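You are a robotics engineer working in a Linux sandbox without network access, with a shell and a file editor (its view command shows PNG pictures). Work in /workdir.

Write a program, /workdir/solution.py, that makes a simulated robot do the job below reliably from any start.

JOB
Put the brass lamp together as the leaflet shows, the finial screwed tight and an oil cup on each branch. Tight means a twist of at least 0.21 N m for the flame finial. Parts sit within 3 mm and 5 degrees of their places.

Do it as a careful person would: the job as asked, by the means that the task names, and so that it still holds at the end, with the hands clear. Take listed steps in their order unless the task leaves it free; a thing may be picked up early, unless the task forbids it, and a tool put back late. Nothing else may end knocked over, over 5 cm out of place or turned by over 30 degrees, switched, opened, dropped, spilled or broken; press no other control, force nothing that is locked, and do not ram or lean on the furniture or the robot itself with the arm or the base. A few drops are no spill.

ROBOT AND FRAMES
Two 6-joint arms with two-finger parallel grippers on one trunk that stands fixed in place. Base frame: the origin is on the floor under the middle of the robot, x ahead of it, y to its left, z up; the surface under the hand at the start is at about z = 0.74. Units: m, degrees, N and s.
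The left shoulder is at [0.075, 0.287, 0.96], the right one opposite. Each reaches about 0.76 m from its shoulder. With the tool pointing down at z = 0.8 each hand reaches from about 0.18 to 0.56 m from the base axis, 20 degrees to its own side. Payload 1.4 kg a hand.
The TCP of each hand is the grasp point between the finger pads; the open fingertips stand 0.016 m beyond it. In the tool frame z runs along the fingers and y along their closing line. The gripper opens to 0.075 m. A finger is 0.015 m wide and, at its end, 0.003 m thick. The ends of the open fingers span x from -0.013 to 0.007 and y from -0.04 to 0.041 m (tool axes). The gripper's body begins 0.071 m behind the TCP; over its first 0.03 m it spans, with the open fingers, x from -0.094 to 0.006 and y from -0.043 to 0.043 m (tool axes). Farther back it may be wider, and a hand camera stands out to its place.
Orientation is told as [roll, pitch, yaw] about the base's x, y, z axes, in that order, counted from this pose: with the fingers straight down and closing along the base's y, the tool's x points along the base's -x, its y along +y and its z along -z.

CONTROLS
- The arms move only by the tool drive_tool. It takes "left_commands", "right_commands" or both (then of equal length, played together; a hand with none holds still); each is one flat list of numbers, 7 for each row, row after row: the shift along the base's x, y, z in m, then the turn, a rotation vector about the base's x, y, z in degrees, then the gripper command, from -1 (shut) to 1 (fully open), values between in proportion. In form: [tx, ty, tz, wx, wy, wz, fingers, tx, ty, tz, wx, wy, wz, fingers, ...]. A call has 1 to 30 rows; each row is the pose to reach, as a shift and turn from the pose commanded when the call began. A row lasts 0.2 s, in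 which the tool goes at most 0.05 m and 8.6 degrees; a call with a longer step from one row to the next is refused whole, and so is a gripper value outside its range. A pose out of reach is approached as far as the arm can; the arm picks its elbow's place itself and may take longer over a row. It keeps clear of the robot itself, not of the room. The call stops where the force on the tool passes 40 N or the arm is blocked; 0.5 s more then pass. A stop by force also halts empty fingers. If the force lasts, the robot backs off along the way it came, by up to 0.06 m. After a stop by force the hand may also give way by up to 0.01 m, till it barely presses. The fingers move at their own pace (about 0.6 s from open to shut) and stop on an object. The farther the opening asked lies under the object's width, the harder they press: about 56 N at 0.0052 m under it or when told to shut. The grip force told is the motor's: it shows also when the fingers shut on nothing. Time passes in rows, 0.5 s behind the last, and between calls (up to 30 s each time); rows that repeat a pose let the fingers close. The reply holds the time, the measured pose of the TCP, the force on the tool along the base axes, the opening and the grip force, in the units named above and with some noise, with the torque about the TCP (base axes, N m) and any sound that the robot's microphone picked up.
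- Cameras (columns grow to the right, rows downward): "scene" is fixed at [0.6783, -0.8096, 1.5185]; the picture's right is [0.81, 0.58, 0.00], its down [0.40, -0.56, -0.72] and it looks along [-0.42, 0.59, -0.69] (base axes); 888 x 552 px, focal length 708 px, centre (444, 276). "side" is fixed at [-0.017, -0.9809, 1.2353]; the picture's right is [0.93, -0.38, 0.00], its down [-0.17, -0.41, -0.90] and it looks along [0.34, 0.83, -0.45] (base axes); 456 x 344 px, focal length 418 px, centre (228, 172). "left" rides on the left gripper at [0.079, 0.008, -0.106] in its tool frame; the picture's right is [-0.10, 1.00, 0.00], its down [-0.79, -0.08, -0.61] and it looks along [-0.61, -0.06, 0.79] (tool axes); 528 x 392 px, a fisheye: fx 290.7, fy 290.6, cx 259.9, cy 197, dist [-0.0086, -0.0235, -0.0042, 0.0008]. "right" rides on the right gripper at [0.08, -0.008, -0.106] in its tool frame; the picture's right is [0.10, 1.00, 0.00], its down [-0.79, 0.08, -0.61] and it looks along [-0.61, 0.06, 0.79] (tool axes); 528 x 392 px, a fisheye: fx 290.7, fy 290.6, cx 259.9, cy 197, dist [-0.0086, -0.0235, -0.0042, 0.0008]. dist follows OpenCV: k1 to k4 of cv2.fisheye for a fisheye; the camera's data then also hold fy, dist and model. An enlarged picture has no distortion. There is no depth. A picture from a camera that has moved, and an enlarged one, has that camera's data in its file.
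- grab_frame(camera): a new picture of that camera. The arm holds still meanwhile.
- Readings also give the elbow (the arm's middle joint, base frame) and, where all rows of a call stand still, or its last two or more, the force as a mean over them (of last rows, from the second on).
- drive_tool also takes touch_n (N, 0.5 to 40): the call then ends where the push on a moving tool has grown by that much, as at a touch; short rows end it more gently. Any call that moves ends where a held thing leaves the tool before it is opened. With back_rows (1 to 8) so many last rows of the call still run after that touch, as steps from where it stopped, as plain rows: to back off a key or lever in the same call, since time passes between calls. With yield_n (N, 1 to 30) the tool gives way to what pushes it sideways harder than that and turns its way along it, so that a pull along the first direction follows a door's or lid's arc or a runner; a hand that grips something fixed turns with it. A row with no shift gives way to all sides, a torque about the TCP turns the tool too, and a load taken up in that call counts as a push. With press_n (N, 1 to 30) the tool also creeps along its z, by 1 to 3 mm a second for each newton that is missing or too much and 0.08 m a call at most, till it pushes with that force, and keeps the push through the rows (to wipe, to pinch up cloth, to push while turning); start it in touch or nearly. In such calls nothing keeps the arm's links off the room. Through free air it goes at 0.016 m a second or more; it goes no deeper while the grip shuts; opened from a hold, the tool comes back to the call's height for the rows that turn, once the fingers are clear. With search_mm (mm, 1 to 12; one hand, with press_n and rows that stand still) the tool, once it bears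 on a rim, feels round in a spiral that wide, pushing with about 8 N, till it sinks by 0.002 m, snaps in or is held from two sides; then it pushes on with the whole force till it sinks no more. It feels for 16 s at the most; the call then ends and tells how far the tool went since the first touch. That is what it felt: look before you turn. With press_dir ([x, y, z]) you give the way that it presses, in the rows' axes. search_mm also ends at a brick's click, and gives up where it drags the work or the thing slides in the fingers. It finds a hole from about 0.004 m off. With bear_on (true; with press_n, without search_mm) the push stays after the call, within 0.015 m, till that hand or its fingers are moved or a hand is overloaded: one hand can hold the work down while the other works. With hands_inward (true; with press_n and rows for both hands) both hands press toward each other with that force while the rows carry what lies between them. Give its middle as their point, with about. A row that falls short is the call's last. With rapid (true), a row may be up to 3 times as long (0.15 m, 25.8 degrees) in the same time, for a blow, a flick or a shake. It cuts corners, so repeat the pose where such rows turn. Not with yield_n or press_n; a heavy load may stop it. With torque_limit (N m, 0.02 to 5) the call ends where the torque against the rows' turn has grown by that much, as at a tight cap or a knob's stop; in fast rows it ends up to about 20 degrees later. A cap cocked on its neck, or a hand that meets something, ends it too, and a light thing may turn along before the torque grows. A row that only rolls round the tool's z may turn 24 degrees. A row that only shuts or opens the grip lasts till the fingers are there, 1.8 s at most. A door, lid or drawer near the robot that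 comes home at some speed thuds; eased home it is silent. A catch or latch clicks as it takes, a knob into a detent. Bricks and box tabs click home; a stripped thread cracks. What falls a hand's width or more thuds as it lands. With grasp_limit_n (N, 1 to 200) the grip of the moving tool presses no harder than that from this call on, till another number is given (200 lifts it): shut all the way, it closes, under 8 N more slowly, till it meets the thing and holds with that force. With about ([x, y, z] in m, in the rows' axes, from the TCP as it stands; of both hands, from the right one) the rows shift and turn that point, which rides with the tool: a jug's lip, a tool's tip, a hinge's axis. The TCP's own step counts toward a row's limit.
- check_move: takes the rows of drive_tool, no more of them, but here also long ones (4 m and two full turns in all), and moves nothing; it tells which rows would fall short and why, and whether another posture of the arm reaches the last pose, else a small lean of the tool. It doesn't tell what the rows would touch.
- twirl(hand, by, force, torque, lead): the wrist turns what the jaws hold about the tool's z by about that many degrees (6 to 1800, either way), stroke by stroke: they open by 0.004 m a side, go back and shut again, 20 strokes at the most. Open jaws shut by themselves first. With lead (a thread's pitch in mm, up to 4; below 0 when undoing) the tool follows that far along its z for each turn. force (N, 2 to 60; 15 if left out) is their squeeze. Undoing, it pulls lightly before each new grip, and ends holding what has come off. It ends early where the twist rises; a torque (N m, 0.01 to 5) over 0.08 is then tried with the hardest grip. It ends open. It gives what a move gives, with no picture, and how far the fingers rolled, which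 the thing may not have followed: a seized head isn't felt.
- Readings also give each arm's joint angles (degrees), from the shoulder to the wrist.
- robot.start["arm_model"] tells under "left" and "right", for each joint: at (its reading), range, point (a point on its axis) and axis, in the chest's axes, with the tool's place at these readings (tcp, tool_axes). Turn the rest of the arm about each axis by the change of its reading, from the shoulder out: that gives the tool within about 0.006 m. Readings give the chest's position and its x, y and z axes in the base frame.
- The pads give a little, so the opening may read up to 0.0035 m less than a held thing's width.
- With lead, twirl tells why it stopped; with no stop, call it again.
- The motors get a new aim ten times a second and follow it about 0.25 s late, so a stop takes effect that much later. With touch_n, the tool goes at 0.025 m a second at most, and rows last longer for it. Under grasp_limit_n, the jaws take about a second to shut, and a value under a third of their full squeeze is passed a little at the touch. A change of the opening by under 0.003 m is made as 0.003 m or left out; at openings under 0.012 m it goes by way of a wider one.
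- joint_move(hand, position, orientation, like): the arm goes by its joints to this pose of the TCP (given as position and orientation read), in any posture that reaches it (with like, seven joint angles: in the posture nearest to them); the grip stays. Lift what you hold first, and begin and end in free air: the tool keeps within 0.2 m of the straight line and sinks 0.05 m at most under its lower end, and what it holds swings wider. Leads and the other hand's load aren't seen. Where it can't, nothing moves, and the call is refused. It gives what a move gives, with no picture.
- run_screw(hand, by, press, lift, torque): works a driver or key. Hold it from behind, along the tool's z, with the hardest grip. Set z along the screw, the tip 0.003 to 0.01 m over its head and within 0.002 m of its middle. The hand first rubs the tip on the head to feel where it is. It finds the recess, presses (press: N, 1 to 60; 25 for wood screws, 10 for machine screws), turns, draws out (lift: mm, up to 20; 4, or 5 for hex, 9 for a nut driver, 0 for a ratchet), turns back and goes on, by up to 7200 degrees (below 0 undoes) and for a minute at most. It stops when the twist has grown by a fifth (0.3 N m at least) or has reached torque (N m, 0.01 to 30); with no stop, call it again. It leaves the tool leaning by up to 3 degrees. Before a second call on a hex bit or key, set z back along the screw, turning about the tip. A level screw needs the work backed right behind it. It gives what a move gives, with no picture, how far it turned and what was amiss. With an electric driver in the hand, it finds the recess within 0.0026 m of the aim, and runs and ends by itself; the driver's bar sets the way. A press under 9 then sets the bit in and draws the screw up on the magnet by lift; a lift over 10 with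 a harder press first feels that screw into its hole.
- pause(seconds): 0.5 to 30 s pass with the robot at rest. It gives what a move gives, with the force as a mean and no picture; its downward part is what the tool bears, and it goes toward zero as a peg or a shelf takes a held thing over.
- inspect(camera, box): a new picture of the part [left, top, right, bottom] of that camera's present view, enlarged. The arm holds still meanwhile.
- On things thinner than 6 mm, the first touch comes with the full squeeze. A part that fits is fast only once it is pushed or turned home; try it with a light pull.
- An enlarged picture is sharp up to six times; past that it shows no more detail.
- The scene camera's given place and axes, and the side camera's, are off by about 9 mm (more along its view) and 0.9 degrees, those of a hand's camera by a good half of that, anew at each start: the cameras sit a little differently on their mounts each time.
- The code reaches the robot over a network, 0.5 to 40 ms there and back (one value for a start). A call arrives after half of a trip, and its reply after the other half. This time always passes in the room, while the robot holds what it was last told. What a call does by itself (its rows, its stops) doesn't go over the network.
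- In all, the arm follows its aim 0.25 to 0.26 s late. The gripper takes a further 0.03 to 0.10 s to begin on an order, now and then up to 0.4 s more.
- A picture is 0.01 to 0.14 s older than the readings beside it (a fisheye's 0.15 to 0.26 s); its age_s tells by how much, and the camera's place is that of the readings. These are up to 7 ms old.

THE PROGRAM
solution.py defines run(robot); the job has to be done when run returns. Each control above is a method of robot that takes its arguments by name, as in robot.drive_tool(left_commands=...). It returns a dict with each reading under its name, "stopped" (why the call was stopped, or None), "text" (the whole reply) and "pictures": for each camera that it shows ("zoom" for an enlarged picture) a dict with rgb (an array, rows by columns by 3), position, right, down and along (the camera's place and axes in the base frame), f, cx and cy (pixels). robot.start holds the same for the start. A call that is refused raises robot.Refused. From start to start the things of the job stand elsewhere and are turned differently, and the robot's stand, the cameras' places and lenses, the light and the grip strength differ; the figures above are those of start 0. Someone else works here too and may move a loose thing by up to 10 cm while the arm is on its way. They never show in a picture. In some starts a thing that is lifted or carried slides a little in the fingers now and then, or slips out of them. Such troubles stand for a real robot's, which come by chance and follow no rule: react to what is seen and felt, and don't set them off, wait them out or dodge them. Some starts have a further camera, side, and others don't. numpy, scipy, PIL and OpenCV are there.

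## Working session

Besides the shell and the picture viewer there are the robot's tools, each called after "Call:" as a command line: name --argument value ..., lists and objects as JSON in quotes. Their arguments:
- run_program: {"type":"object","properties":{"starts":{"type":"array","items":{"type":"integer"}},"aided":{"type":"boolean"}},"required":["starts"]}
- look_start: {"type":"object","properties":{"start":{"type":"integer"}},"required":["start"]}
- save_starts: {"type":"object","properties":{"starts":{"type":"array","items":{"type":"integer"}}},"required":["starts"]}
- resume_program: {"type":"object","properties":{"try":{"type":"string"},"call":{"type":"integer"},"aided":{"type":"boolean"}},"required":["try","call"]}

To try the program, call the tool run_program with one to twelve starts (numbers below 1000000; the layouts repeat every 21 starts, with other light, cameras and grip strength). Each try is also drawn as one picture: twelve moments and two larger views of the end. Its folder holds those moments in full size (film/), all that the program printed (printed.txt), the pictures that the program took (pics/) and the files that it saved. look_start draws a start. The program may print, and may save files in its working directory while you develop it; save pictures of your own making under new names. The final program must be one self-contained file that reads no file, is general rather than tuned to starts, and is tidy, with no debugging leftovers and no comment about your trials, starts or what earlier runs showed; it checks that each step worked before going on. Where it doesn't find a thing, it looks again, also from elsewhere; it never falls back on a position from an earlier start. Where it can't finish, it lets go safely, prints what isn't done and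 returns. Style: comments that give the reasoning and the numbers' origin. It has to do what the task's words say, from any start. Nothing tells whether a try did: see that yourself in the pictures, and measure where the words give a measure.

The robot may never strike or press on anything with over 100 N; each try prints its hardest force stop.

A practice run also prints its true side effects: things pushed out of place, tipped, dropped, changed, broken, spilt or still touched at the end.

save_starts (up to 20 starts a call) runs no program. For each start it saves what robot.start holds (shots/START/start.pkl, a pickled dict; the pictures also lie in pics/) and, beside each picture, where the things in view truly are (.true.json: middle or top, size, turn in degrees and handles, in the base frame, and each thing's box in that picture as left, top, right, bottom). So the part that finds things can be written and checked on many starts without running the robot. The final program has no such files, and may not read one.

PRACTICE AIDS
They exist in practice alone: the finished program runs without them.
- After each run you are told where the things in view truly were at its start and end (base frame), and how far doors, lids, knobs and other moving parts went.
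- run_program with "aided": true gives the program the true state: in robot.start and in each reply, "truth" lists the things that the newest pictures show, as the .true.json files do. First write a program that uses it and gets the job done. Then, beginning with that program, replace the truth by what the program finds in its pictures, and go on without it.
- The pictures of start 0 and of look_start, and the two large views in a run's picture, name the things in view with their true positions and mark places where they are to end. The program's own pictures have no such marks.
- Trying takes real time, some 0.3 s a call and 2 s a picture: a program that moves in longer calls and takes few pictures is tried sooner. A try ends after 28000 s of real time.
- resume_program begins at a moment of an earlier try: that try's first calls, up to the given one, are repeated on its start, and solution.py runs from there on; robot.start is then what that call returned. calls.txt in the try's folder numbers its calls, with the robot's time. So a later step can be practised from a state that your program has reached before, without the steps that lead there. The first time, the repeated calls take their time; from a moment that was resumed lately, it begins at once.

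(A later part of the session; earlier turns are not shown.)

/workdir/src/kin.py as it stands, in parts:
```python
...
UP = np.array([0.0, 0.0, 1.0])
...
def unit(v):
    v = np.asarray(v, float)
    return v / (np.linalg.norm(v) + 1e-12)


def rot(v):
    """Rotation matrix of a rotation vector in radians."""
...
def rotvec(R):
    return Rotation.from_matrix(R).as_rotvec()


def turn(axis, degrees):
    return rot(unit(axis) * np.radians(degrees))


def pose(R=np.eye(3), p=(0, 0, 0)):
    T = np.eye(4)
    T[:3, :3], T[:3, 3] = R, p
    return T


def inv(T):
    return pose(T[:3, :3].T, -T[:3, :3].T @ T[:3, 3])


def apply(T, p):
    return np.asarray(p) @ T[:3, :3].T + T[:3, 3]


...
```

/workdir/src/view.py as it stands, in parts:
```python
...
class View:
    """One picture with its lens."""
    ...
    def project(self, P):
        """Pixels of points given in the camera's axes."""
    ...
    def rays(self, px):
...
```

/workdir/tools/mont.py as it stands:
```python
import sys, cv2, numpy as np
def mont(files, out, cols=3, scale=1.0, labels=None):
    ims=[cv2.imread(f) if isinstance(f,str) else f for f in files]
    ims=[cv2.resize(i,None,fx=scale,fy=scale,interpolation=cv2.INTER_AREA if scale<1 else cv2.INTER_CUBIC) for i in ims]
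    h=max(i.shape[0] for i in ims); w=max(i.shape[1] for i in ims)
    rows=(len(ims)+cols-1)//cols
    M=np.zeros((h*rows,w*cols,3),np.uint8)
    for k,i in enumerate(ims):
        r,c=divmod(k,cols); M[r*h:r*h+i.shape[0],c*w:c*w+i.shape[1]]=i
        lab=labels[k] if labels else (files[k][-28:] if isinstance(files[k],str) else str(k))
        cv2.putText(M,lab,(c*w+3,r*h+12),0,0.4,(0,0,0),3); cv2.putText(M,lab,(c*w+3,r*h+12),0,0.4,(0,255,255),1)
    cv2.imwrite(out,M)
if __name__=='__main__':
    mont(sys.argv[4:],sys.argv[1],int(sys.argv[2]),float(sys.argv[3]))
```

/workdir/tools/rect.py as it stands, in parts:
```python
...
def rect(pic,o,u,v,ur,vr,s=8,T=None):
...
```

View /workdir/v/a.png

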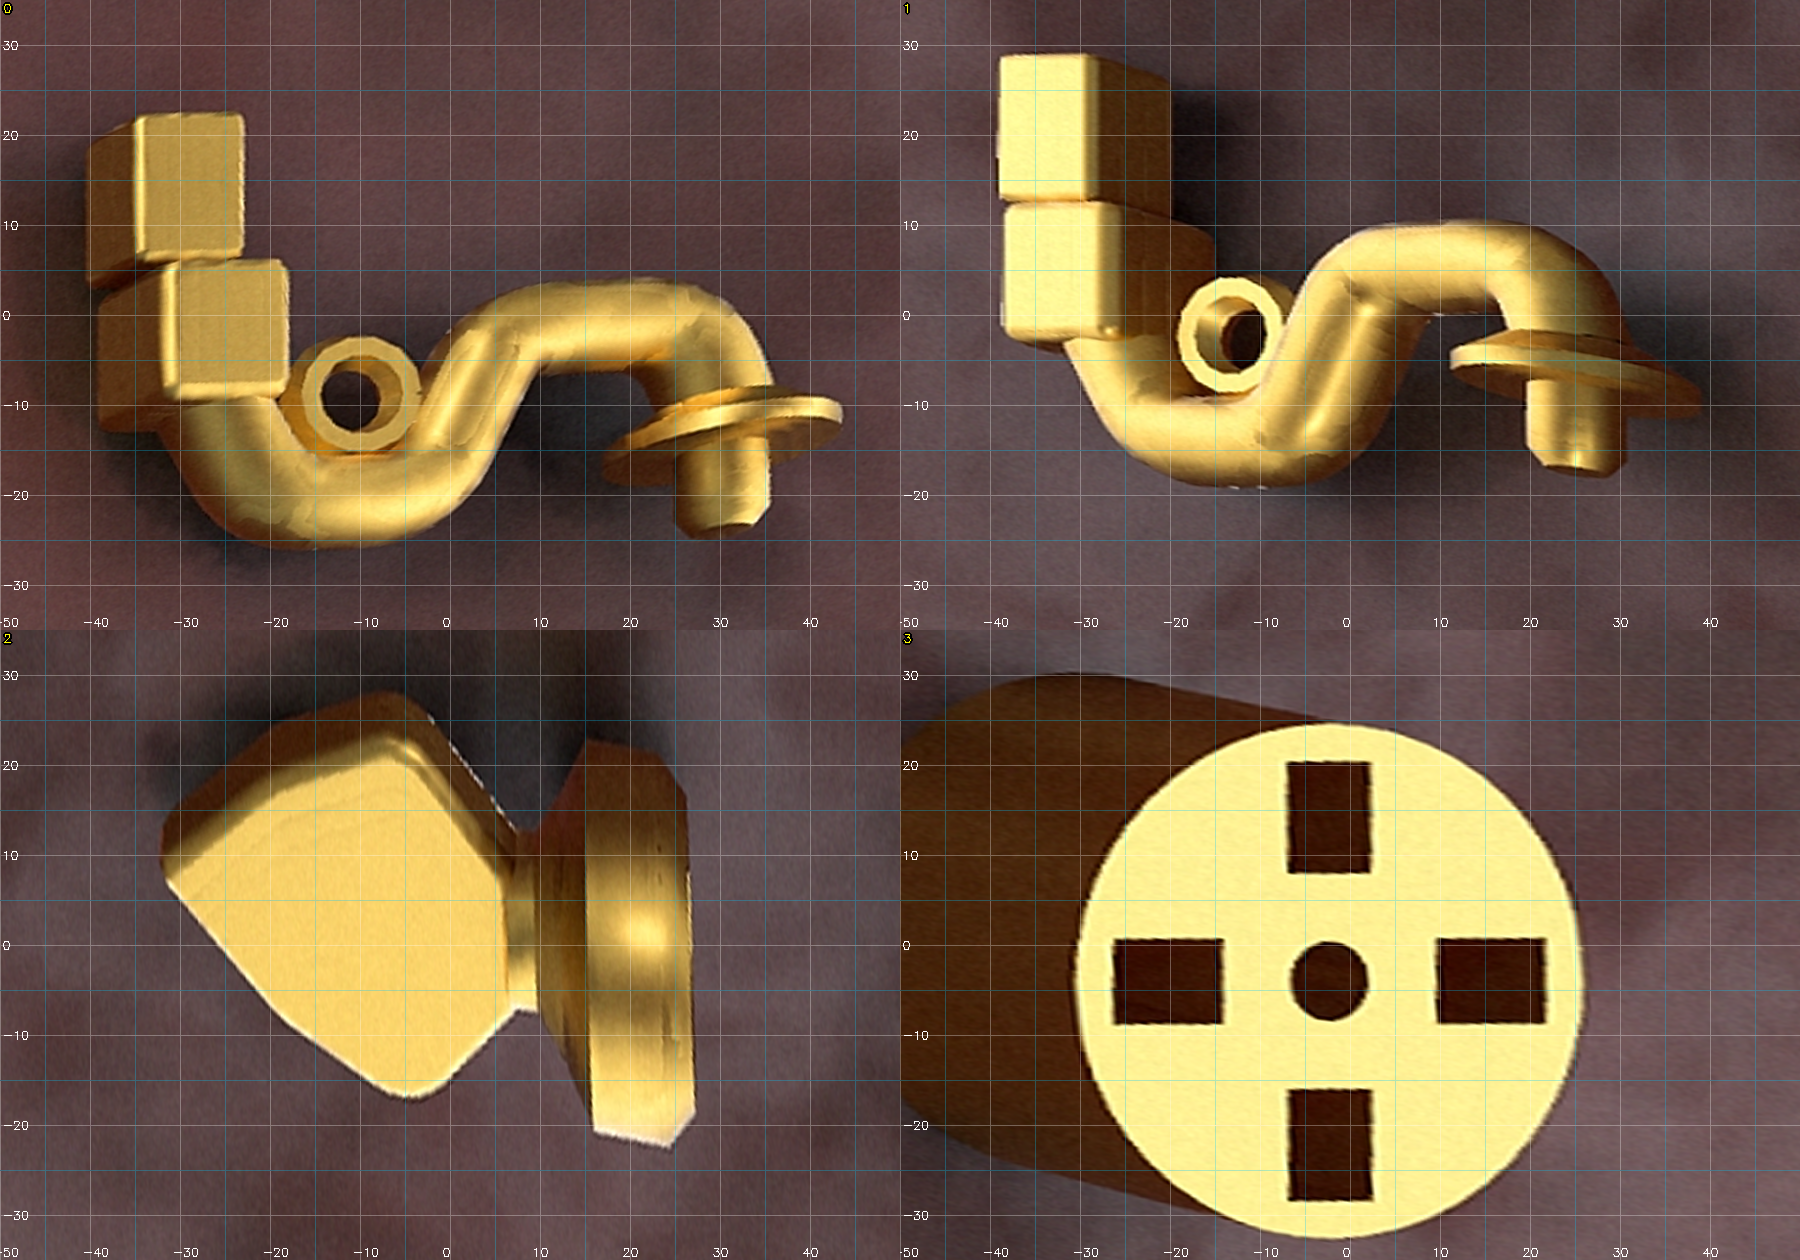

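```bash
cd /workdir; python3 - <<'E'
import pickle,sys
sys.path.insert(0,'tools'); from mont import mont; from rect import *
Z=pickle.load(open('runs/005_start7/zooms.pkl','rb'))+pickle.load(open('runs/005_start4/zooms.pkl','rb'))
def side(i,px,ur,vr,s):
    pic=Z[i][3]; V=View(pic); c=np.array(Z[i][2]); d=V.read[:3,:3]@V.rays(px); o=V.read[:3,3]+d*np.linalg.norm(c-V.read[:3,3])
    u=unit(np.cross(d,UP)); print(i,Z[i][1],'elev',np.degrees(np.arcsin(-d[2])))
    return rect(pic,o,u,UP,ur,vr,s)
# origins: centre of top hole, picked by eye
k=1/1.08
ims=[side(24,((743-492)*k,149*k),(-27,27),(-50,8),9),side(26,((1727-1476)*k,112*k),(-27,27),(-56,6),9),side(30,((1236-984)*k,(540-372)*k),(-27,27),(-40,12),9),side(28,((746-492)*k,(549-372)*k),(-27,27),(-30,10),9)]
a=np.hstack([cv2.copyMakeBorder(i,0,560-i.shape[0],0,0,0) for i in ims])
ims=[side(23,(250*k,175*k),(-54,54),(-35,12),6),side(27,(252*k,(538-372)*k),(-54,54),(-40,14),6),side(39,((740-492)*k,(909-744)*k),(-80,80),(-70,12),4)]
b=np.hstack([cv2.copyMakeBorder(i,0,340-i.shape[0],0,0,0) for i in ims])
cv2.imwrite('v/a.png',np.vstack([a,cv2.copyMakeBorder(b,0,0,0,a.shape[1]-b.shape[1],0)]))
E
```

```text
24 stout lamp stem elev 19.50672094314399
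26 slim lamp stem elev 22.953664580808734
30 small oil cup elev 17.434448609169156
28 lamp bead elev 23.250557615633436
23 drip dish elev 19.552605328166774
27 star oil bowl elev 23.45677549084654
39 base elev 17.526605037262495
```

View /workdir/v/a.png

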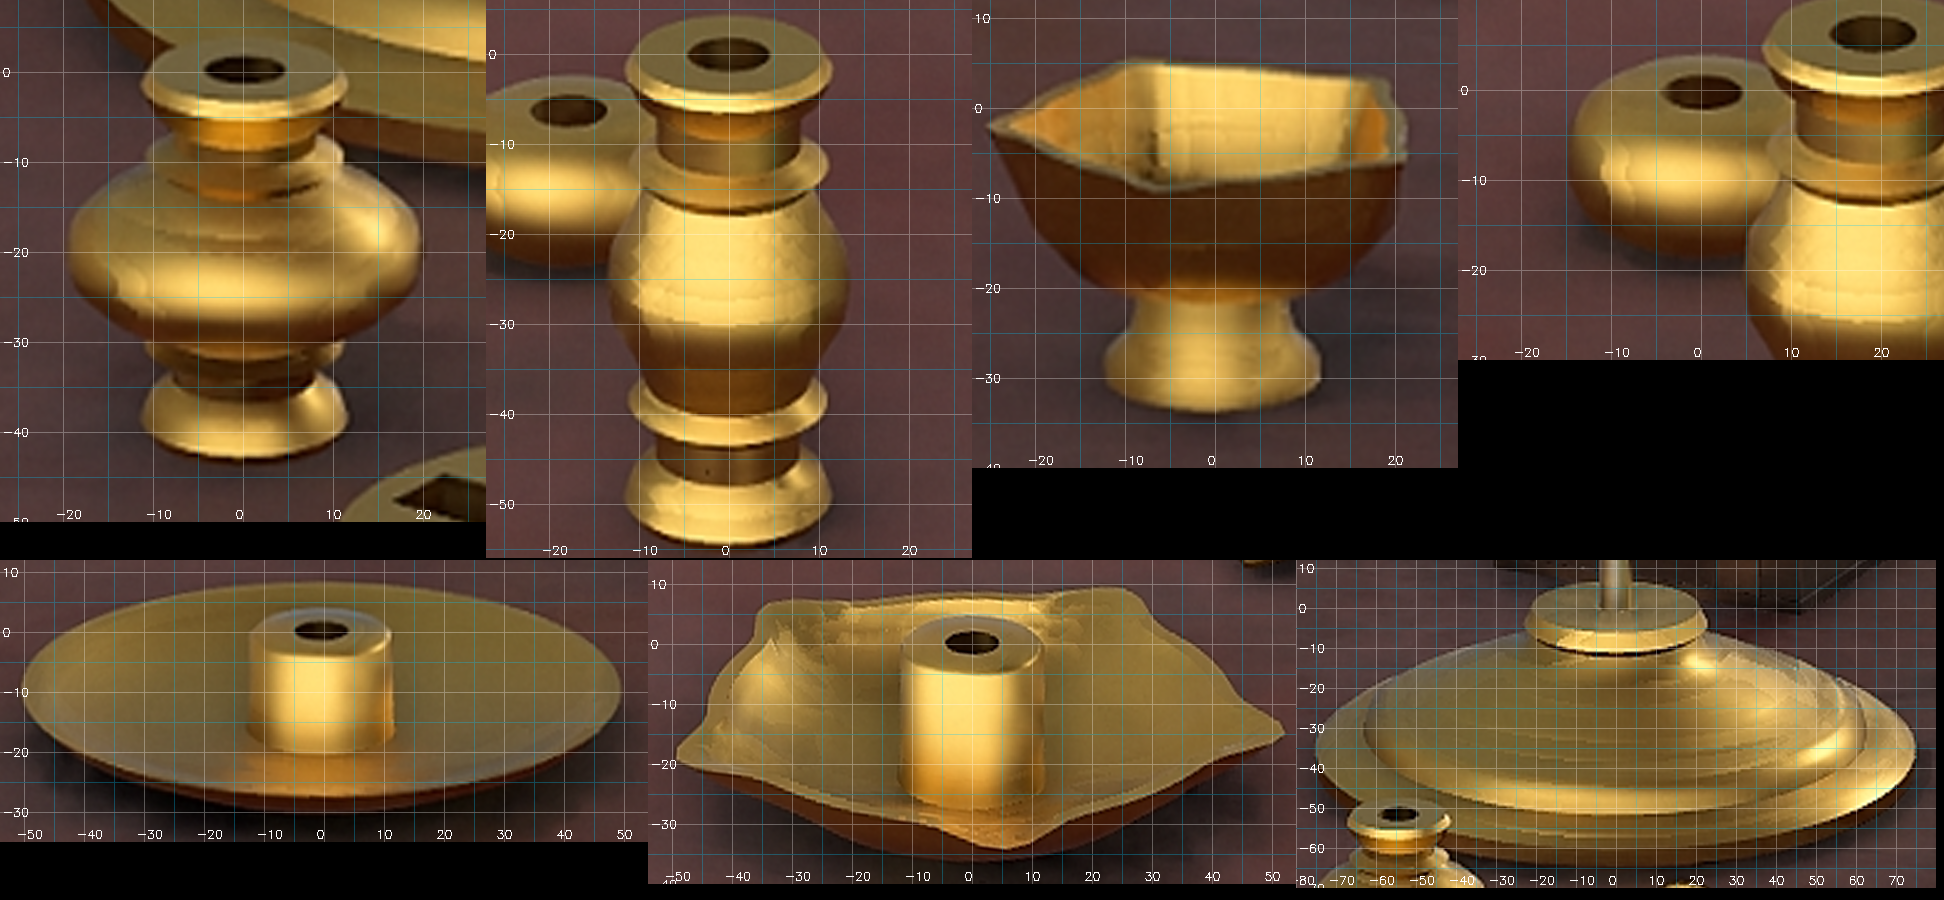

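```bash
cd /workdir; cat > src/shapes.py <<'E'
from scipy.spatial import ConvexHull
from view import *

BRASS, HOLE, CREASE, PLAIN = range(4)


class Shape:
    """A solid made of convex pieces, with the sharp edges that show inside its outline."""

    def __init__(self, kind=BRASS):
        self.kind = kind
        self.pts, self.hulls, self.lines = np.zeros((0, 3)), [], []
        self.planes = None

    def points(self, mm):
        mm = np.asarray(mm, float)
        index = len(self.pts) + np.arange(mm.size // 3).reshape(mm.shape[:-1])
        self.pts = np.vstack([self.pts, mm.reshape(-1, 3) / 1000])
        return index

    def piece(self, mm):
        self.hulls.append(self.points(mm).ravel())
        return self

    def lathe(self, profile, at=(0, 0), n=36):
        """A turned body from (radius, height) pairs, cut into convex pieces at its hollows."""
        rings = self.points([circle(r, z, n, at) for r, z in profile])
        d = np.diff(np.array(profile, float), axis=0)
        hollows = 1 + np.flatnonzero(d[:-1, 0] * d[1:, 1] - d[:-1, 1] * d[1:, 0] < 0)
        cuts = [0, *hollows, len(profile) - 1]
        self.hulls += [rings[a:b + 1].ravel() for a, b in zip(cuts, cuts[1:])]
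        return self

    def edge(self, mm, kind, facing=1):
        """A closed sharp edge, counter-clockwise from above, on a face that looks up (1) or down (-1)."""
        i = self.points(mm)[::facing]
        self.lines.append(np.stack([i, np.roll(i, -1), 0 * i + kind, 0 * i + facing], 1))
        return self

    def finish(self):
        self.lines = np.vstack(self.lines) if self.lines else np.zeros((0, 4), int)
        self.centre = (self.pts.min(0) + self.pts.max(0)) / 2
        self.radius = np.linalg.norm(self.pts - self.centre, axis=1).max()
        return self

    def bounds(self):
        """Supporting planes of each piece: its own faces where they are few, else an even choice of them."""
        if self.planes is None:
            planes, balls = [], []
            for h in self.hulls:
                P = self.pts[h]
                hull = ConvexHull(P, qhull_options='QJ')
                tri = P[hull.simplices]
                area = np.linalg.norm(np.cross(tri[:, 1] - tri[:, 0], tri[:, 2] - tri[:, 0]), axis=1)
                normals = hull.equations[:, :3]
                chosen, near = [], np.full(len(normals), -1.0)
                for _ in range(48):
                    chosen.append(normals[np.argmax((1 - near) * area ** 0.25)])
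                    near = np.maximum(near, normals @ chosen[-1])
                N = np.array(chosen)
                planes.append(np.column_stack([N, (P @ N.T).max(0)]))
                c = (P.min(0) + P.max(0)) / 2
                balls.append([*c, np.linalg.norm(P - c, axis=1).max()])
            self.planes, self.balls = np.array(planes), np.array(balls)
        return self.planes, self.balls

    def hides(self, eye, X, margin):
        """Which of the points X the shape, grown by margin, hides from the eye (all in its own axes)."""
        out = np.zeros(len(X), bool)
        D = X - eye
        L2 = (D * D).sum(1)
        c = self.centre - eye
        t = np.clip(D @ c / L2, 0, 1)
        if not (np.linalg.norm(D * t[:, None] - c, axis=1) < self.radius + margin).any():
            return out
        planes, balls = self.bounds()
        C = balls[:, :3] - eye
        along = D @ C.T
        t = np.clip(along / L2[:, None], 0, 1)
        i, h = np.nonzero((C * C).sum(1) - 2 * t * along + t * t * L2[:, None] < (balls[:, 3] + margin) ** 2)
        room = (planes[..., 3] + margin - planes[..., :3] @ eye)[h]
        rate = np.einsum('ijk,ik->ij', planes[h, :, :3], D[i])
        t = room / np.where(np.abs(rate) < 1e-12, 1e-12, rate)
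        enter = np.where(rate < 0, t, 0).max(1)
        leave = np.where(rate >= 0, t, 1).min(1)
        out[i[enter < leave]] = True
        return out

    def flat(self, T, size):
        """Outline polygons and mask as a pinhole camera aimed at the shape sees them; T: shape in the camera."""
        P = apply(T, self.pts)
        z = unit(apply(T, self.centre))
        x = unit(np.cross([0, 1, 0], z))
        Q = P @ np.stack([x, np.cross(z, x), z], 1)
        U = Q[:, :2] / np.maximum(Q[:, 2:], 0.01)
        U -= U.min(0)
        U = (U * (size / U.max()) + 4).astype(np.float32)
        mask = np.zeros((size + 9, size + 9), np.uint8)
        loops = [h[cv2.convexHull(U[h], returnPoints=False)[:, 0]] for h in self.hulls]
        fixed = (U * 16).astype(np.int32)
        for loop in loops:
            cv2.fillConvexPoly(mask, fixed[loop], 1, cv2.LINE_8, 4)
        return P, U, loops, mask

    def contour(self, view, T, count):
        """About count points of the outline and as many again, at most, of the sharp edges.

        Gives their ends and share along the model's edges, their pixels, outward normals and kinds."""
        P, U, loops, mask = self.flat(T, 360)
        a, b = np.concatenate(loops), np.concatenate([np.roll(loop, -1) for loop in loops])
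        i, t = spread(np.linalg.norm(U[b] - U[a], axis=1), 1300 / count)
        a, b = a[i], b[i]
        d = U[b] - U[a]
        out = d[:, ::-1] * [1, -1] / np.linalg.norm(d, axis=1, keepdims=True)
        probe = np.rint(U[a] + d * t[:, None] + 2.0 * out).astype(int)
        keep = mask[probe[:, 1], probe[:, 0]] == 0
        a, b, t = a[keep], b[keep], t[keep]
        kind = np.full(len(a), self.kind)
        if len(self.lines):
            eye = inv(T)[:3, 3]
            sight = eye - self.pts[self.lines[:, 0]]
            L = self.lines[sight[:, 2] * self.lines[:, 3] > 0.12 * np.linalg.norm(sight, axis=1)]
            if len(L):
                i, u = spread(np.linalg.norm(U[L[:, 1]] - U[L[:, 0]], axis=1), 1000 / count)
                L = L[i]
                X = self.pts[L[:, 0]] * (1 - u[:, None]) + self.pts[L[:, 1]] * u[:, None]
                keep = ~self.hides(eye, X + np.outer(L[:, 3], [0, 0, 0.0004]), -0.0003)
                a, b = np.concatenate([a, L[keep, 1]]), np.concatenate([b, L[keep, 0]])
                t, kind = np.concatenate([t, 1 - u[keep]]), np.concatenate([kind, L[keep, 2]])
        D = P[b] - P[a]
        X = P[a] + D * t[:, None]
        px = view.project(X)
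        d = view.project(X + 0.01 * D) - px
        normal = d[:, ::-1] * [1, -1] / (np.linalg.norm(d, axis=1, keepdims=True) + 1e-12)
        return a, b, t, px, normal, kind


def spread(lengths, step):
    """Evenly spaced places along a chain of edges: edge numbers and shares."""
    ends = np.cumsum(lengths)
    s = np.arange(step / 2, ends[-1], step)
    i = np.searchsorted(ends, s)
    return i, 1 - (ends[i] - s) / lengths[i]


def circle(r, z, n=36, at=(0, 0)):
    a = np.arange(n) * 2 * np.pi / n
    return np.stack([at[0] + r * np.cos(a), at[1] + r * np.sin(a), 0 * a + z], 1)


def ball(r, n=60):
    z = 1 - (2 * np.arange(n) + 1) / n
    a = np.arange(n) * 2.399963
    return r * np.stack([np.sqrt(1 - z * z) * np.cos(a), np.sqrt(1 - z * z) * np.sin(a), z], 1)


def rounded_box(low, high, r):
    low, high = np.array(low, float), np.array(high, float)
    corner = np.array([[1, 0, 0], [0, 1, 0], [0, 0, 1], [.71, .71, 0], [.71, 0, .71], [0, .71, .71], [.58, .58, .58]])
    signs = np.array([[x, y, z] for x in (-1, 1) for y in (-1, 1) for z in (-1, 1)])
    return (low + high) / 2 + signs[:, None] * ((high - low) / 2 - r + r * corner)


def lobed(shape, levels, floor):
    """A five-lipped bowl. Each level: height, and the radii 0, 3, 12, 24 and 36 degrees from a lip."""
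    angles = np.radians([0, 3, 12, 24, 36, 48, 60, 69] + 72 * np.arange(5)[:, None]).ravel()
    rings = []
    for z, *radii in levels:
        r = np.tile(np.array(radii)[[0, 1, 2, 3, 4, 3, 2, 1]], 5)
        rings.append(np.stack([r * np.cos(angles), r * np.sin(angles), 0 * r + z], 1))
    index = shape.points(rings)
    base = shape.points([circle(r, z, 20) for r, z in floor]).ravel()
    shape.hulls.append(np.concatenate([base, index.reshape(-1, 5, 8)[:, :, 2:7].ravel()]))
    shape.hulls += [index[:, np.arange(8 * k - 2, 8 * k + 3)].ravel() for k in range(5)]
    return shape.edge(rings[-1], CREASE)
E
cat > src/dims.py <<'E'
DIMS = {
 'foot': [(75,0),(75,3.5),(66,8),(62,10),(61,15),(52,23),(36,30),(19,34),(19,36),(22,37.5),(20,41)],
 'rod': [(4,41),(4,205),(3.8,205.2),(3.8,217.6),(2.6,219)],
 'dish': [(14,0),(35,4),(47,8),(50,10),(50,11),(12,19),(11,20),(4.5,20)],
 'stout': [(10.5,0),(11.5,1.5),(8,4.5),(8,8),(11,9.5),(10,11),(16,14.5),(19.5,19),(4.5,40)],
 'slim': [(10.5,0),(11.5,1.5),(8,5),(8,10),(11,12),(9.3,13.5),(11.5,18),(13.4,23.5),(4.5,50)],
 'ring': [(28.5,18),(11.8,24.2),(4.7,4.4)],
 'bead': [(9,0),(12.5,2),(14.4,4.7),(15,7),(4.5,14)],
 'bowl': [(12,0),(28,3),(10,42,42,40,38.5,38),(18,51,50.5,44,42,41.5),(12,25),(11,26),(4.5,26)],
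 'cup': [(11.5,0),(12,1.5),(8.5,7),(8.5,9),(13,11.5),(17,18.5,18.5,18,17.5,17.5),(28,25,24.7,21.7,20.5,20.3),(3.8,0)],
 'finial': [(11,0),(13,2),(12,9.5),(7,14),(5.5,17),(5.5,21),(5,21),(15.5,32),(15.5,35),(10,47),(0.8,60),(4,1),(4.5,0)],
 'branch': [(6,4.5,16),(-4,10,7,15),(4.5,),(4,14),(9,24),(18,27),(28,24),(37,8),(46,6),(56,7.5),(60,14),(60,),(5,16.5),(10,19.5),(10,21.5),(3.4,31),(2.2,33),(19,16,6.5,3)],
 'finger': [(16,3,-5,2),(2,5,-12,4.5),(-20,6.5,-28,13),(-40,8,-42,21),(-47,8,-45,22),(-36,-55),(-43,-80),(-47,-94),(12,)],
}
E
cat > src/models.py <<'E'
from shapes import *
from dims import DIMS


def mirrored(half, height):
    return list(half) + [(r, height - z) for r, z in half[::-1]]


def bore(s, r, height):
    return s.edge(circle(r, height, 24), HOLE).edge(circle(r, 0, 24), HOLE, -1)


def build(name, d):
    s = Shape(PLAIN if name in ('rod', 'finger') else BRASS)
    if name == 'foot':
        s.lathe(d, n=48).edge(circle(*d[-1]), CREASE)
    elif name == 'rod':
        s.lathe(d, n=24)
    elif name == 'dish':
        bore(s.lathe(d[:5], n=48).lathe([(d[5][0], 9), *d[5:7]]), d[7][0], 20).edge(circle(*d[4], 48), CREASE)
    elif name in ('stout', 'slim'):
        h = 40 if name == 'stout' else 50
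        bore(s.lathe(mirrored(d[:-1], h)), d[-1][0], h)
    elif name == 'bead':
        bore(s.lathe(mirrored(d[:-1], 14)[:4] + mirrored(d[:-1], 14)[5:]), d[-1][0], 14)
    elif name == 'ring':
        (R, h), (r0, r1), (w, b) = d
        bore(s.lathe([(R, 0), (R, h)], n=48), b, h).edge(circle(R, h, 48), CREASE)
        for k in range(4):
            s.edge(np.array([[r0, -w, h], [r1, -w, h], [r1, w, h], [r0, w, h]]) @ turn(UP, 90 * k).T, HOLE)
    elif name == 'bowl':
        bore(lobed(s, d[2:4], d[:2]).lathe([(d[4][0], 16), *d[4:6]]), d[6][0], 26)
    elif name == 'cup':
        lobed(s.lathe(d[:4], n=24), d[5:7], d[3:5]).edge(circle(d[7][0], 0, 24), HOLE, -1)
    elif name == 'finial':
        s.lathe(d[:6]).edge(circle(d[12][0], 0, 24), HOLE, -1)
        t, c = d[11]
        s.piece([[sx * (w - k), sy * (t - c + k), z - k * (i == 4)] for i, (w, z) in enumerate(d[6:11])
                 for k in (0, c) for sx in (-1, 1) for sy in (-1, 1)])
    elif name == 'branch':
        (a, b, depth), (x0, x1, w, h), (r,) = d[:3]
        s.piece(rounded_box((-a, -b, -depth), (a, b, 0), 1.2)).piece(rounded_box((x0, -w, 0), (x1, w, h), 1.5))
        joints = [s.points(ball(r) + [x, 0, z]) for x, z in d[3:11]]
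        s.hulls += [np.concatenate(pair) for pair in zip(joints, joints[1:])]
        at = (d[11][0], 0)
        s.lathe(d[12:15], at, 24).lathe([(d[15][0], d[14][1]), *d[15:17]], at, 16)
        x, z, r, t = d[17]
        s.piece([circle(r, y, 16)[:, [0, 2, 1]] + [x, 0, z] for y in (-t, t)])
    elif name == 'finger':
        cuts = [s.points([[front, 0, z], [back, 0, z], [back, 0.75 * t, z], [front, t, z]]) for z, front, back, t in d[:5]]
        s.hulls += [np.concatenate(pair) for pair in zip(cuts, cuts[1:])]
        flare = [(d[2][0], d[2][2]), *d[5:8]]
        for (z0, x0), (z1, x1) in zip(flare, flare[1:]):
            s.piece([[x, y, z] for y in (0, d[8][0]) for x, z in ((x0, z0), (x1, z1), (x1, -50), (x0, -50))])
    return s.finish()


def flipped(shape):
    """The mirror image across the plane y = 0."""
    s = Shape(shape.kind)
    s.pts, s.hulls = shape.pts * [1, -1, 1], shape.hulls
    return s.finish()


SHAPE = {name: build(name, d) for name, d in DIMS.items()}
SHAPE['thumb'] = flipped(SHAPE['finger'])
E
cat > src/fit.py <<'E'
from models import *


class Frame:
    """A pose that the solver may change. Its doubt is six numbers: shift, and turn about its origin, in base axes."""

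    def __init__(self, T, free=True):
        self.T, self.free = T.copy(), free


class Item:
    """A shape or a camera that rides on a frame."""

    def __init__(self, what, frame, offset=np.eye(4), margin=0.0005):
        self.what, self.frame, self.offset, self.margin = what, frame, offset, margin

    @property
    def T(self):
        return self.frame.T @ self.offset


def weights(shift, degrees, axes=np.eye(3)):
    """Root of the information matrix for doubts (m, degrees) along the given axes."""
    W = np.zeros((6, 6))
    W[:3, :3] = axes.T / np.reshape(shift, (-1, 1))
    W[3:, 3:] = axes.T / np.reshape(np.radians(degrees), (-1, 1))
    return W


def lever(r):
    """How a frame's small motion moves a pose that rides on it at r."""
    J = np.eye(6)
    J[:3, 3:] = [[0, r[2], -r[1]], [-r[2], 0, r[0]], [r[1], -r[0], 0]]
    return J


def difference(T, base):
    return np.concatenate([T[:3, 3] - base[:3, 3], rotvec(T[:3, :3] @ base[:3, :3].T)])


def nudged(T, x):
    return pose(rot(x[3:]) @ T[:3, :3], T[:3, 3] + x[:3])


def level(view, k):
    """The picture halved k times, smoothed against grain, as floats."""
    cache = view.__dict__.setdefault('levels', {})
    if k not in cache:
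        cache[k] = cv2.pyrDown(level(view, k - 1)) if k else cv2.GaussianBlur(view.rgb.astype(np.float32), (0, 0), 0.8)
    return cache[k]


def brassiness(rgb):
    """Brass takes the blue out of whatever it mirrors, even the dark table; no other thing near it does."""
    return np.log((rgb[..., 1] + 5) / (rgb[..., 2] + 5))


def edge_score(inner, outer, step, kind):
    """How well a change of colour suits an edge of that kind, 0 to 1. step: the change right at the place."""
    light = (inner.sum(-1) + outer.sum(-1)) / 6 + 25
    sharp = np.sqrt((step * step).sum(-1)) / light
    sharp = sharp / (sharp + 0.12)
    b = brassiness(inner)
    brass = np.clip((b - 0.1) * 5, 0, 1) * (0.35 + 0.65 * np.clip((b - brassiness(outer)) / 0.35, 0, 1))
    hole = np.clip((outer[..., 1] - inner[..., 1]) / light * 2.5, 0, 1)
    return sharp * np.choose(kind, [brass, hole, 0.6 * np.clip((b - 0.1) * 5, 0, 1), 0.8])


class Trace:
    """The edges of one thing in one picture."""

    def __init__(self, camera, thing, others, count=110, slack=0.0002):
        self.camera, self.thing, self.others, self.count, self.slack = camera, thing, others, count, slack
        self.view, self.shape = camera.what, thing.what

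    def draw(self):
        view, C, T = self.view, self.camera.T, self.thing.T
        seen = inv(C) @ T
        self.X = np.zeros((0, 3))
        centre = apply(seen, self.shape.centre)
        if centre[2] < 0.02:
            return False
        a, b, t, px, normal, kind = self.shape.contour(view, seen, self.count)
        X = self.shape.pts[a] * (1 - t[:, None]) + self.shape.pts[b] * t[:, None]
        keep = (px > 2).all(1) & (px < [view.w - 3, view.h - 3]).all(1)
        world = apply(T, X)
        for other in self.others:
            if other is not self.thing and keep.any():
                back = inv(other.T)
                keep[keep] = ~other.what.hides(apply(back, C[:3, 3]), apply(back, world[keep]), other.margin)
        self.share = keep.mean() if len(keep) else 0.0
        self.ends = a[keep], b[keep], t[keep]
        self.X, self.px, self.normal, self.kind = X[keep], px[keep], normal[keep], kind[keep]
        self.scale = view.f / np.linalg.norm(centre)
        self.sigma = np.hypot(0.35, self.slack * self.scale)
        return len(self.X) > 4

    def probe(self, reach):
        """Score the picture along each normal, reach pixels either way."""
        k = int(np.clip(np.ceil(np.log2(reach / 12)), 0, 3))
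        n = int(np.ceil(reach / 2 ** k)) + 2
        s = np.arange(-n, n + 1.0)
        at = (self.px[:, None] / 2 ** k + self.normal[:, None] * s[:, None]).astype(np.float32)
        line = cv2.remap(level(self.view, k), at[..., 0], at[..., 1], cv2.INTER_LINEAR, borderMode=cv2.BORDER_REPLICATE)
        step = line[:, 3:-1] - line[:, 1:-3]
        score = edge_score(line[:, :-4], line[:, 4:], step, self.kind[:, None])
        g = np.sqrt((step * step).sum(-1))
        before, here, after = g[:, :-2], g[:, 1:-1], g[:, 2:]
        peak = (here >= before) & (here > after)
        self.score = score[:, 1:-1] * peak
        self.place = (s[3:-3] + 0.5 * (before - after) / np.where(peak, before - 2 * here + after, 1e9)) * 2 ** k
        self.grain = 2 ** k

    def offsets(self):
        """Present distance of the model's points from where they were drawn, and its derivatives."""
        C, T = self.camera.T, self.thing.T
        world = apply(T, self.X)
        P = (world - C[:3, 3]) @ C[:3, :3]
        px = self.view.project(P[:, None] + 1e-5 * np.eye(4, 3))
        slope = (px[:, :3] - px[:, 3:]) / 1e-5
        return world, px[:, 3] - self.px, np.einsum('ij,njk->nki', C[:3, :3], slope)

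    def match(self, width):
        world, moved, slope = self.offsets()
        s = (moved * self.normal).sum(1)
        width = max(width, 1.2 * self.grain, 2 * self.sigma)
        gap = self.place - s[:, None]
        pull = self.score / (1 + (gap / width) ** 2) ** 2
        best = np.arange(len(s)), pull.argmax(1)
        self.gap, self.found = gap[best], self.score[best]
        sigma = max(self.sigma, 0.3 * width)
        # Errors of neighbouring points go together: a whole outline counts as about 25 readings.
        self.weight = pull[best] * 25 / self.count / sigma ** 2
        return world, np.einsum('nk,nki->ni', self.normal, slope), self.gap, self.weight

    def quality(self):
        """Share of the visible edge that the picture bears out."""
        if len(self.X) <= 4:
            return 0.0
        self.match(0)
        return float(np.mean(np.clip(self.found / 0.3, 0, 1) * (np.abs(self.gap) < 1 + 1.6 * self.sigma)))

    def slide(self, reach):
        """Best shifts of the whole outline within reach pixels, as (score, shift), the best first."""
        size = self.shape.radius * self.scale
        k = int(np.clip(np.floor(np.log2(max(min(size / 14, reach / 5), 1))), 0, 2 if self.shape.kind == PLAIN else 3))
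        if self.shape.kind == PLAIN:
            k = min(k, int(max(np.log2(0.008 * self.scale / 5), 0)))
        n = int(np.ceil(reach / 2 ** k))
        at = np.rint(self.px / 2 ** k).astype(int)
        low, pad = at.min(0), n + 3
        high = at.max(0) + 2 * pad + 1
        image = cv2.copyMakeBorder(level(self.view, k), pad, pad + 1, pad, pad + 1, cv2.BORDER_REPLICATE)
        image = image[low[1]:high[1], low[0]:high[0]]
        at = at - low + pad
        steps = np.array([[1, 0], [1, 1], [0, 1], [-1, 1], [-1, 0], [-1, -1], [0, -1], [1, -1]])
        way = np.rint(np.arctan2(self.normal[:, 1], self.normal[:, 0]) * 4 / np.pi).astype(int) % 8
        total = np.zeros((2 * n + 1, 2 * n + 1), np.float32)
        for w, kind in set(zip(way, self.kind)):
            mine = at[(way == w) & (self.kind == kind)]
            (x0, y0), (x1, y1), (dx, dy) = mine.min(0) - n - 1, mine.max(0) + n + 2, steps[w]
            inner, outer = image[y0 - dy:y1 - dy, x0 - dx:x1 - dx], image[y0 + dy:y1 + dy, x0 + dx:x1 + dx]
            across = image[y0 + dx:y1 + dx, x0 - dy:x1 - dy] - image[y0 - dx:y1 - dx, x0 + dy:x1 + dy]
            step = outer - inner
            a, b = (step * step).sum(-1), (across * across).sum(-1)
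            score = (edge_score(inner, outer, step, kind) * a / (a + 2 * b + 4)).astype(np.float32)
            score = (score + cv2.dilate(score, np.ones((3, 3)))) / 2
            for x, y in mine - [x0, y0]:
                total += score[y - n:y + n + 1, x - n:x + n + 1]
        grid = np.arange(-n, n + 1) * 2.0 ** k
        total = total / len(at) * (1 - 0.2 * (grid ** 2 + grid[:, None] ** 2) / reach ** 2)
        y, x = np.nonzero(total >= cv2.dilate(total, np.ones((5, 5))))
        order = np.argsort(-total[y, x])[:3]
        return [(float(total[y[i], x[i]]), np.array([grid[x[i]], grid[y[i]]])) for i in order]


class Solver:
    """Least squares over frames, from edges in pictures and from what is believed beforehand."""

    def __init__(self):
        self.frames, self.ties, self.traces = [], [], []

    def tie(self, frame, W, to=None, T=None):
        """The frame is believed to be at T (where it is now), riding on the frame to."""
        T = frame.T if T is None else T
        self.ties.append((frame, to, T.copy() if to is None else inv(to.T) @ T, W))
        if frame.free and frame not in self.frames:
            self.frames.append(frame)
        return frame

    def trace(self, *args, **options):
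        self.traces.append(Trace(*args, **options))
        return self.traces[-1]

    def slot(self, frame):
        i = self.frames.index(frame)
        return slice(6 * i, 6 * i + 6)

    def step(self, readings):
        n = 6 * len(self.frames)
        A, b = np.eye(n) * 1e-3, np.zeros(n)
        for frame, to, T, W in self.ties:
            J = np.zeros((6, n))
            if frame.free:
                J[:, self.slot(frame)] = W
            if to is not None:
                T = to.T @ T
                if to.free:
                    J[:, self.slot(to)] -= W @ lever(T[:3, 3] - to.T[:3, 3])
            A += J.T @ J
            b -= J.T @ (W @ difference(frame.T, T))
        for trace, (world, g, gap, weight) in readings:
            J = np.zeros((len(g), n))
            for frame, sign in ((trace.thing.frame, 1), (trace.camera.frame, -1)):
                if frame.free:
                    J[:, self.slot(frame)] += sign * np.hstack([g, np.cross(world - frame.T[:3, 3], g)])
            A += J.T @ (J * weight[:, None])
            b += J.T @ (weight * gap)
        self.cov = np.linalg.inv(A)
        x = self.cov @ b
        for frame in self.frames:
            frame.T = nudged(frame.T, x[self.slot(frame)])

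    def pull(self, shifts):
        """Move the frames so that the outlines of the given traces shift by so many pixels."""
        for _ in range(2):
            readings = []
            for trace, shift in shifts:
                world, moved, slope = trace.offsets()
                weight = np.full(len(world), 1 / len(world) / (2 + 0.001 * trace.scale) ** 2)
                readings += [(trace, (world, slope[:, k], shift[k] - moved[:, k], weight)) for k in (0, 1)]
            self.step(readings)

    def refine(self, reaches=(0.004, 0.002, 0.001), traces=None):
        """Draw, match and solve, looking ever less far (m) for the edges."""
        for reach in reaches:
            live = [t for t in (traces or self.traces) if t.draw()]
            for t in live:
                t.reach = max(reach * t.scale, 3.0)
                t.probe(t.reach)
            for share in (0.6, 0.35, 0.2):
                self.step([(t, t.match(share * t.reach)) for t in live])

    def doubt(self, frame, other=None, at=None):
        """Covariance of the frame's pose, taken at a point, against another frame."""
        at = frame.T[:3, 3] if at is None else at
        J = np.zeros((6, len(self.cov)))
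        for f, sign in ((frame, 1), (other, -1)):
            if f is not None and f.free:
                J[:, self.slot(f)] += sign * lever(at - f.T[:3, 3])
        return J @ self.cov @ J.T
E
cat > tools/dbg.py <<'E'
import sys; sys.path.insert(0,'/workdir/src'); sys.path.insert(0,'/workdir/tools')
from fit import *
from mont import mont
import pickle, json, time, glob
np.set_printoptions(precision=4,suppress=True,linewidth=160)
KEY={'lamp foot':'foot','drip dish':'dish','stout lamp stem':'stout','branch ring':'ring','slim lamp stem':'slim','star oil bowl':'bowl','lamp bead':'bead','lamp branch':'branch','small oil cup':'cup','flame finial':'finial'}
BOX={'foot':(0,0,.1095),'dish':(0,0,.01),'stout':(0,0,.02),'ring':(0,0,.009),'slim':(0,0,.025),'bowl':(0,0,.013),'bead':(0,0,.007),'branch':(.032,0,.0085),'cup':(0,0,.014),'finial':(0,0,.03)}
def true_pose(t,flip=1):
    k=KEY[t['name']]; R=turn(UP,t['yaw'])
    if k=='branch': R=R@(turn([1,0,0],90*flip) if t['tilt']>60 else turn([0,1,0],t['tilt']*flip))
    if k=='finial': R=R@turn([1,0,0],t['tilt']*flip)
    return k,pose(R,np.array(t['centre'])-R@BOX[k])
def overlay(traces,view=None,s=1,crop=False):
    view=view or traces[0].view
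    im=cv2.resize(view.rgb[:,:,::-1],None,fx=s,fy=s,interpolation=cv2.INTER_CUBIC); allp=[]
    for t in traces:
        if t.view is not view or not t.draw(): continue
        t.probe(4); t.match(0); allp.append(t.px)
        for p,g,f in zip(t.px,t.gap,t.found):
            ok=f>0.15 and abs(g)<1+1.6*t.sigma
            cv2.circle(im,tuple(np.rint(((p+.5)*s-.5)*16).astype(int)),20,(0,255,0) if ok else (255,0,255),-1,cv2.LINE_AA,4)
    if crop and allp:
        P=np.vstack(allp)*s; c=(P.min(0)+P.max(0))/2; h=np.ptp(P,axis=0).max()*.6+8
        M=np.array([[crop/(2*h),0,crop/2-c[0]*crop/(2*h)],[0,crop/(2*h),crop/2-c[1]*crop/(2*h)]]); im=cv2.warpAffine(im,M,(crop,crop),flags=cv2.INTER_LINEAR)
    return im
E
cat > tools/t1.py <<'E'
from dbg import *
recs=[]
for run,s in (('005_start7',7),('005_start4',4)):
    Z=pickle.load(open(f'/workdir/runs/{run}/zooms.pkl','rb')); th=json.load(open(f'/workdir/shots/{s}/pics/000_scene.true.json'))['things']
    for cam,name,c,pic in Z:
        if name in KEY or name=='base':
            t=th[0] if name=='base' else [t for t in th if t['name']==name and np.allclose(t['centre'],c)][0]
            recs.append((s,cam,t,pic))
for s in (3,7,16):
    th,O=pickle.load(open(f'/workdir/runs/006_start{s}/hand.pkl','rb'))
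    for o in O:
        if o['name'] in KEY: recs.append((s,o['side'],[t for t in th if np.allclose(t['centre'],o['X'])][0],o['zoom']))
ims=[];labs=[];keep=[]
t0=time.time()
for s,cam,t,pic in recs:
    best=None
    V=View(pic)
    for flip in ((1,-1) if t['tilt'] else (1,)):
      for dy in ((0,24,48) if KEY[t['name']] in('cup','bowl') else (0,)):
        k,T=true_pose(t,flip); T[:3,:3]=turn(UP,dy)@T[:3,:3]
        S=Solver(); C=S.tie(Frame(V.read),weights(.01,3)); B=S.tie(Frame(T),weights(.002,[3,3,10 if k in('cup','bowl') else 3]))
        tr=S.trace(Item(V,C),Item(SHAPE[k],B),[],slack=0.0004)
        if not tr.draw(): continue
        S.pull([(tr,tr.slide(0.03*tr.scale)[0][1])]); S.refine((.004,.003,.002,.001))
        q=tr.quality()
        if best is None or q>best[0]: best=(q,tr,flip,dy,k,C.T,B.T)
    if best is None: continue
    q,tr,flip,dy,k,CT,BT=best
    keep.append(dict(s=s,cam=cam,k=k,pic=pic,C=CT,B=BT,q=q))
    ims.append(overlay([tr],crop=200)); labs.append(f'{len(keep)-1} {k} {q:.2f} {flip} {(np.degrees(np.arctan2(BT[1,0],BT[0,0]))-t["yaw"])%72:.0f}')
print(time.time()-t0,len(ims))
pickle.dump(keep,open('/workdir/v/recs.pkl','wb'))
mont(ims[:70],'/workdir/v/a.png',10,1,labs[:70]); mont(ims[70:],'/workdir/v/b.png',10,1,labs[70:])
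E
cd tools; python3 t1.py
```

```text
6.885076284408569 151
```

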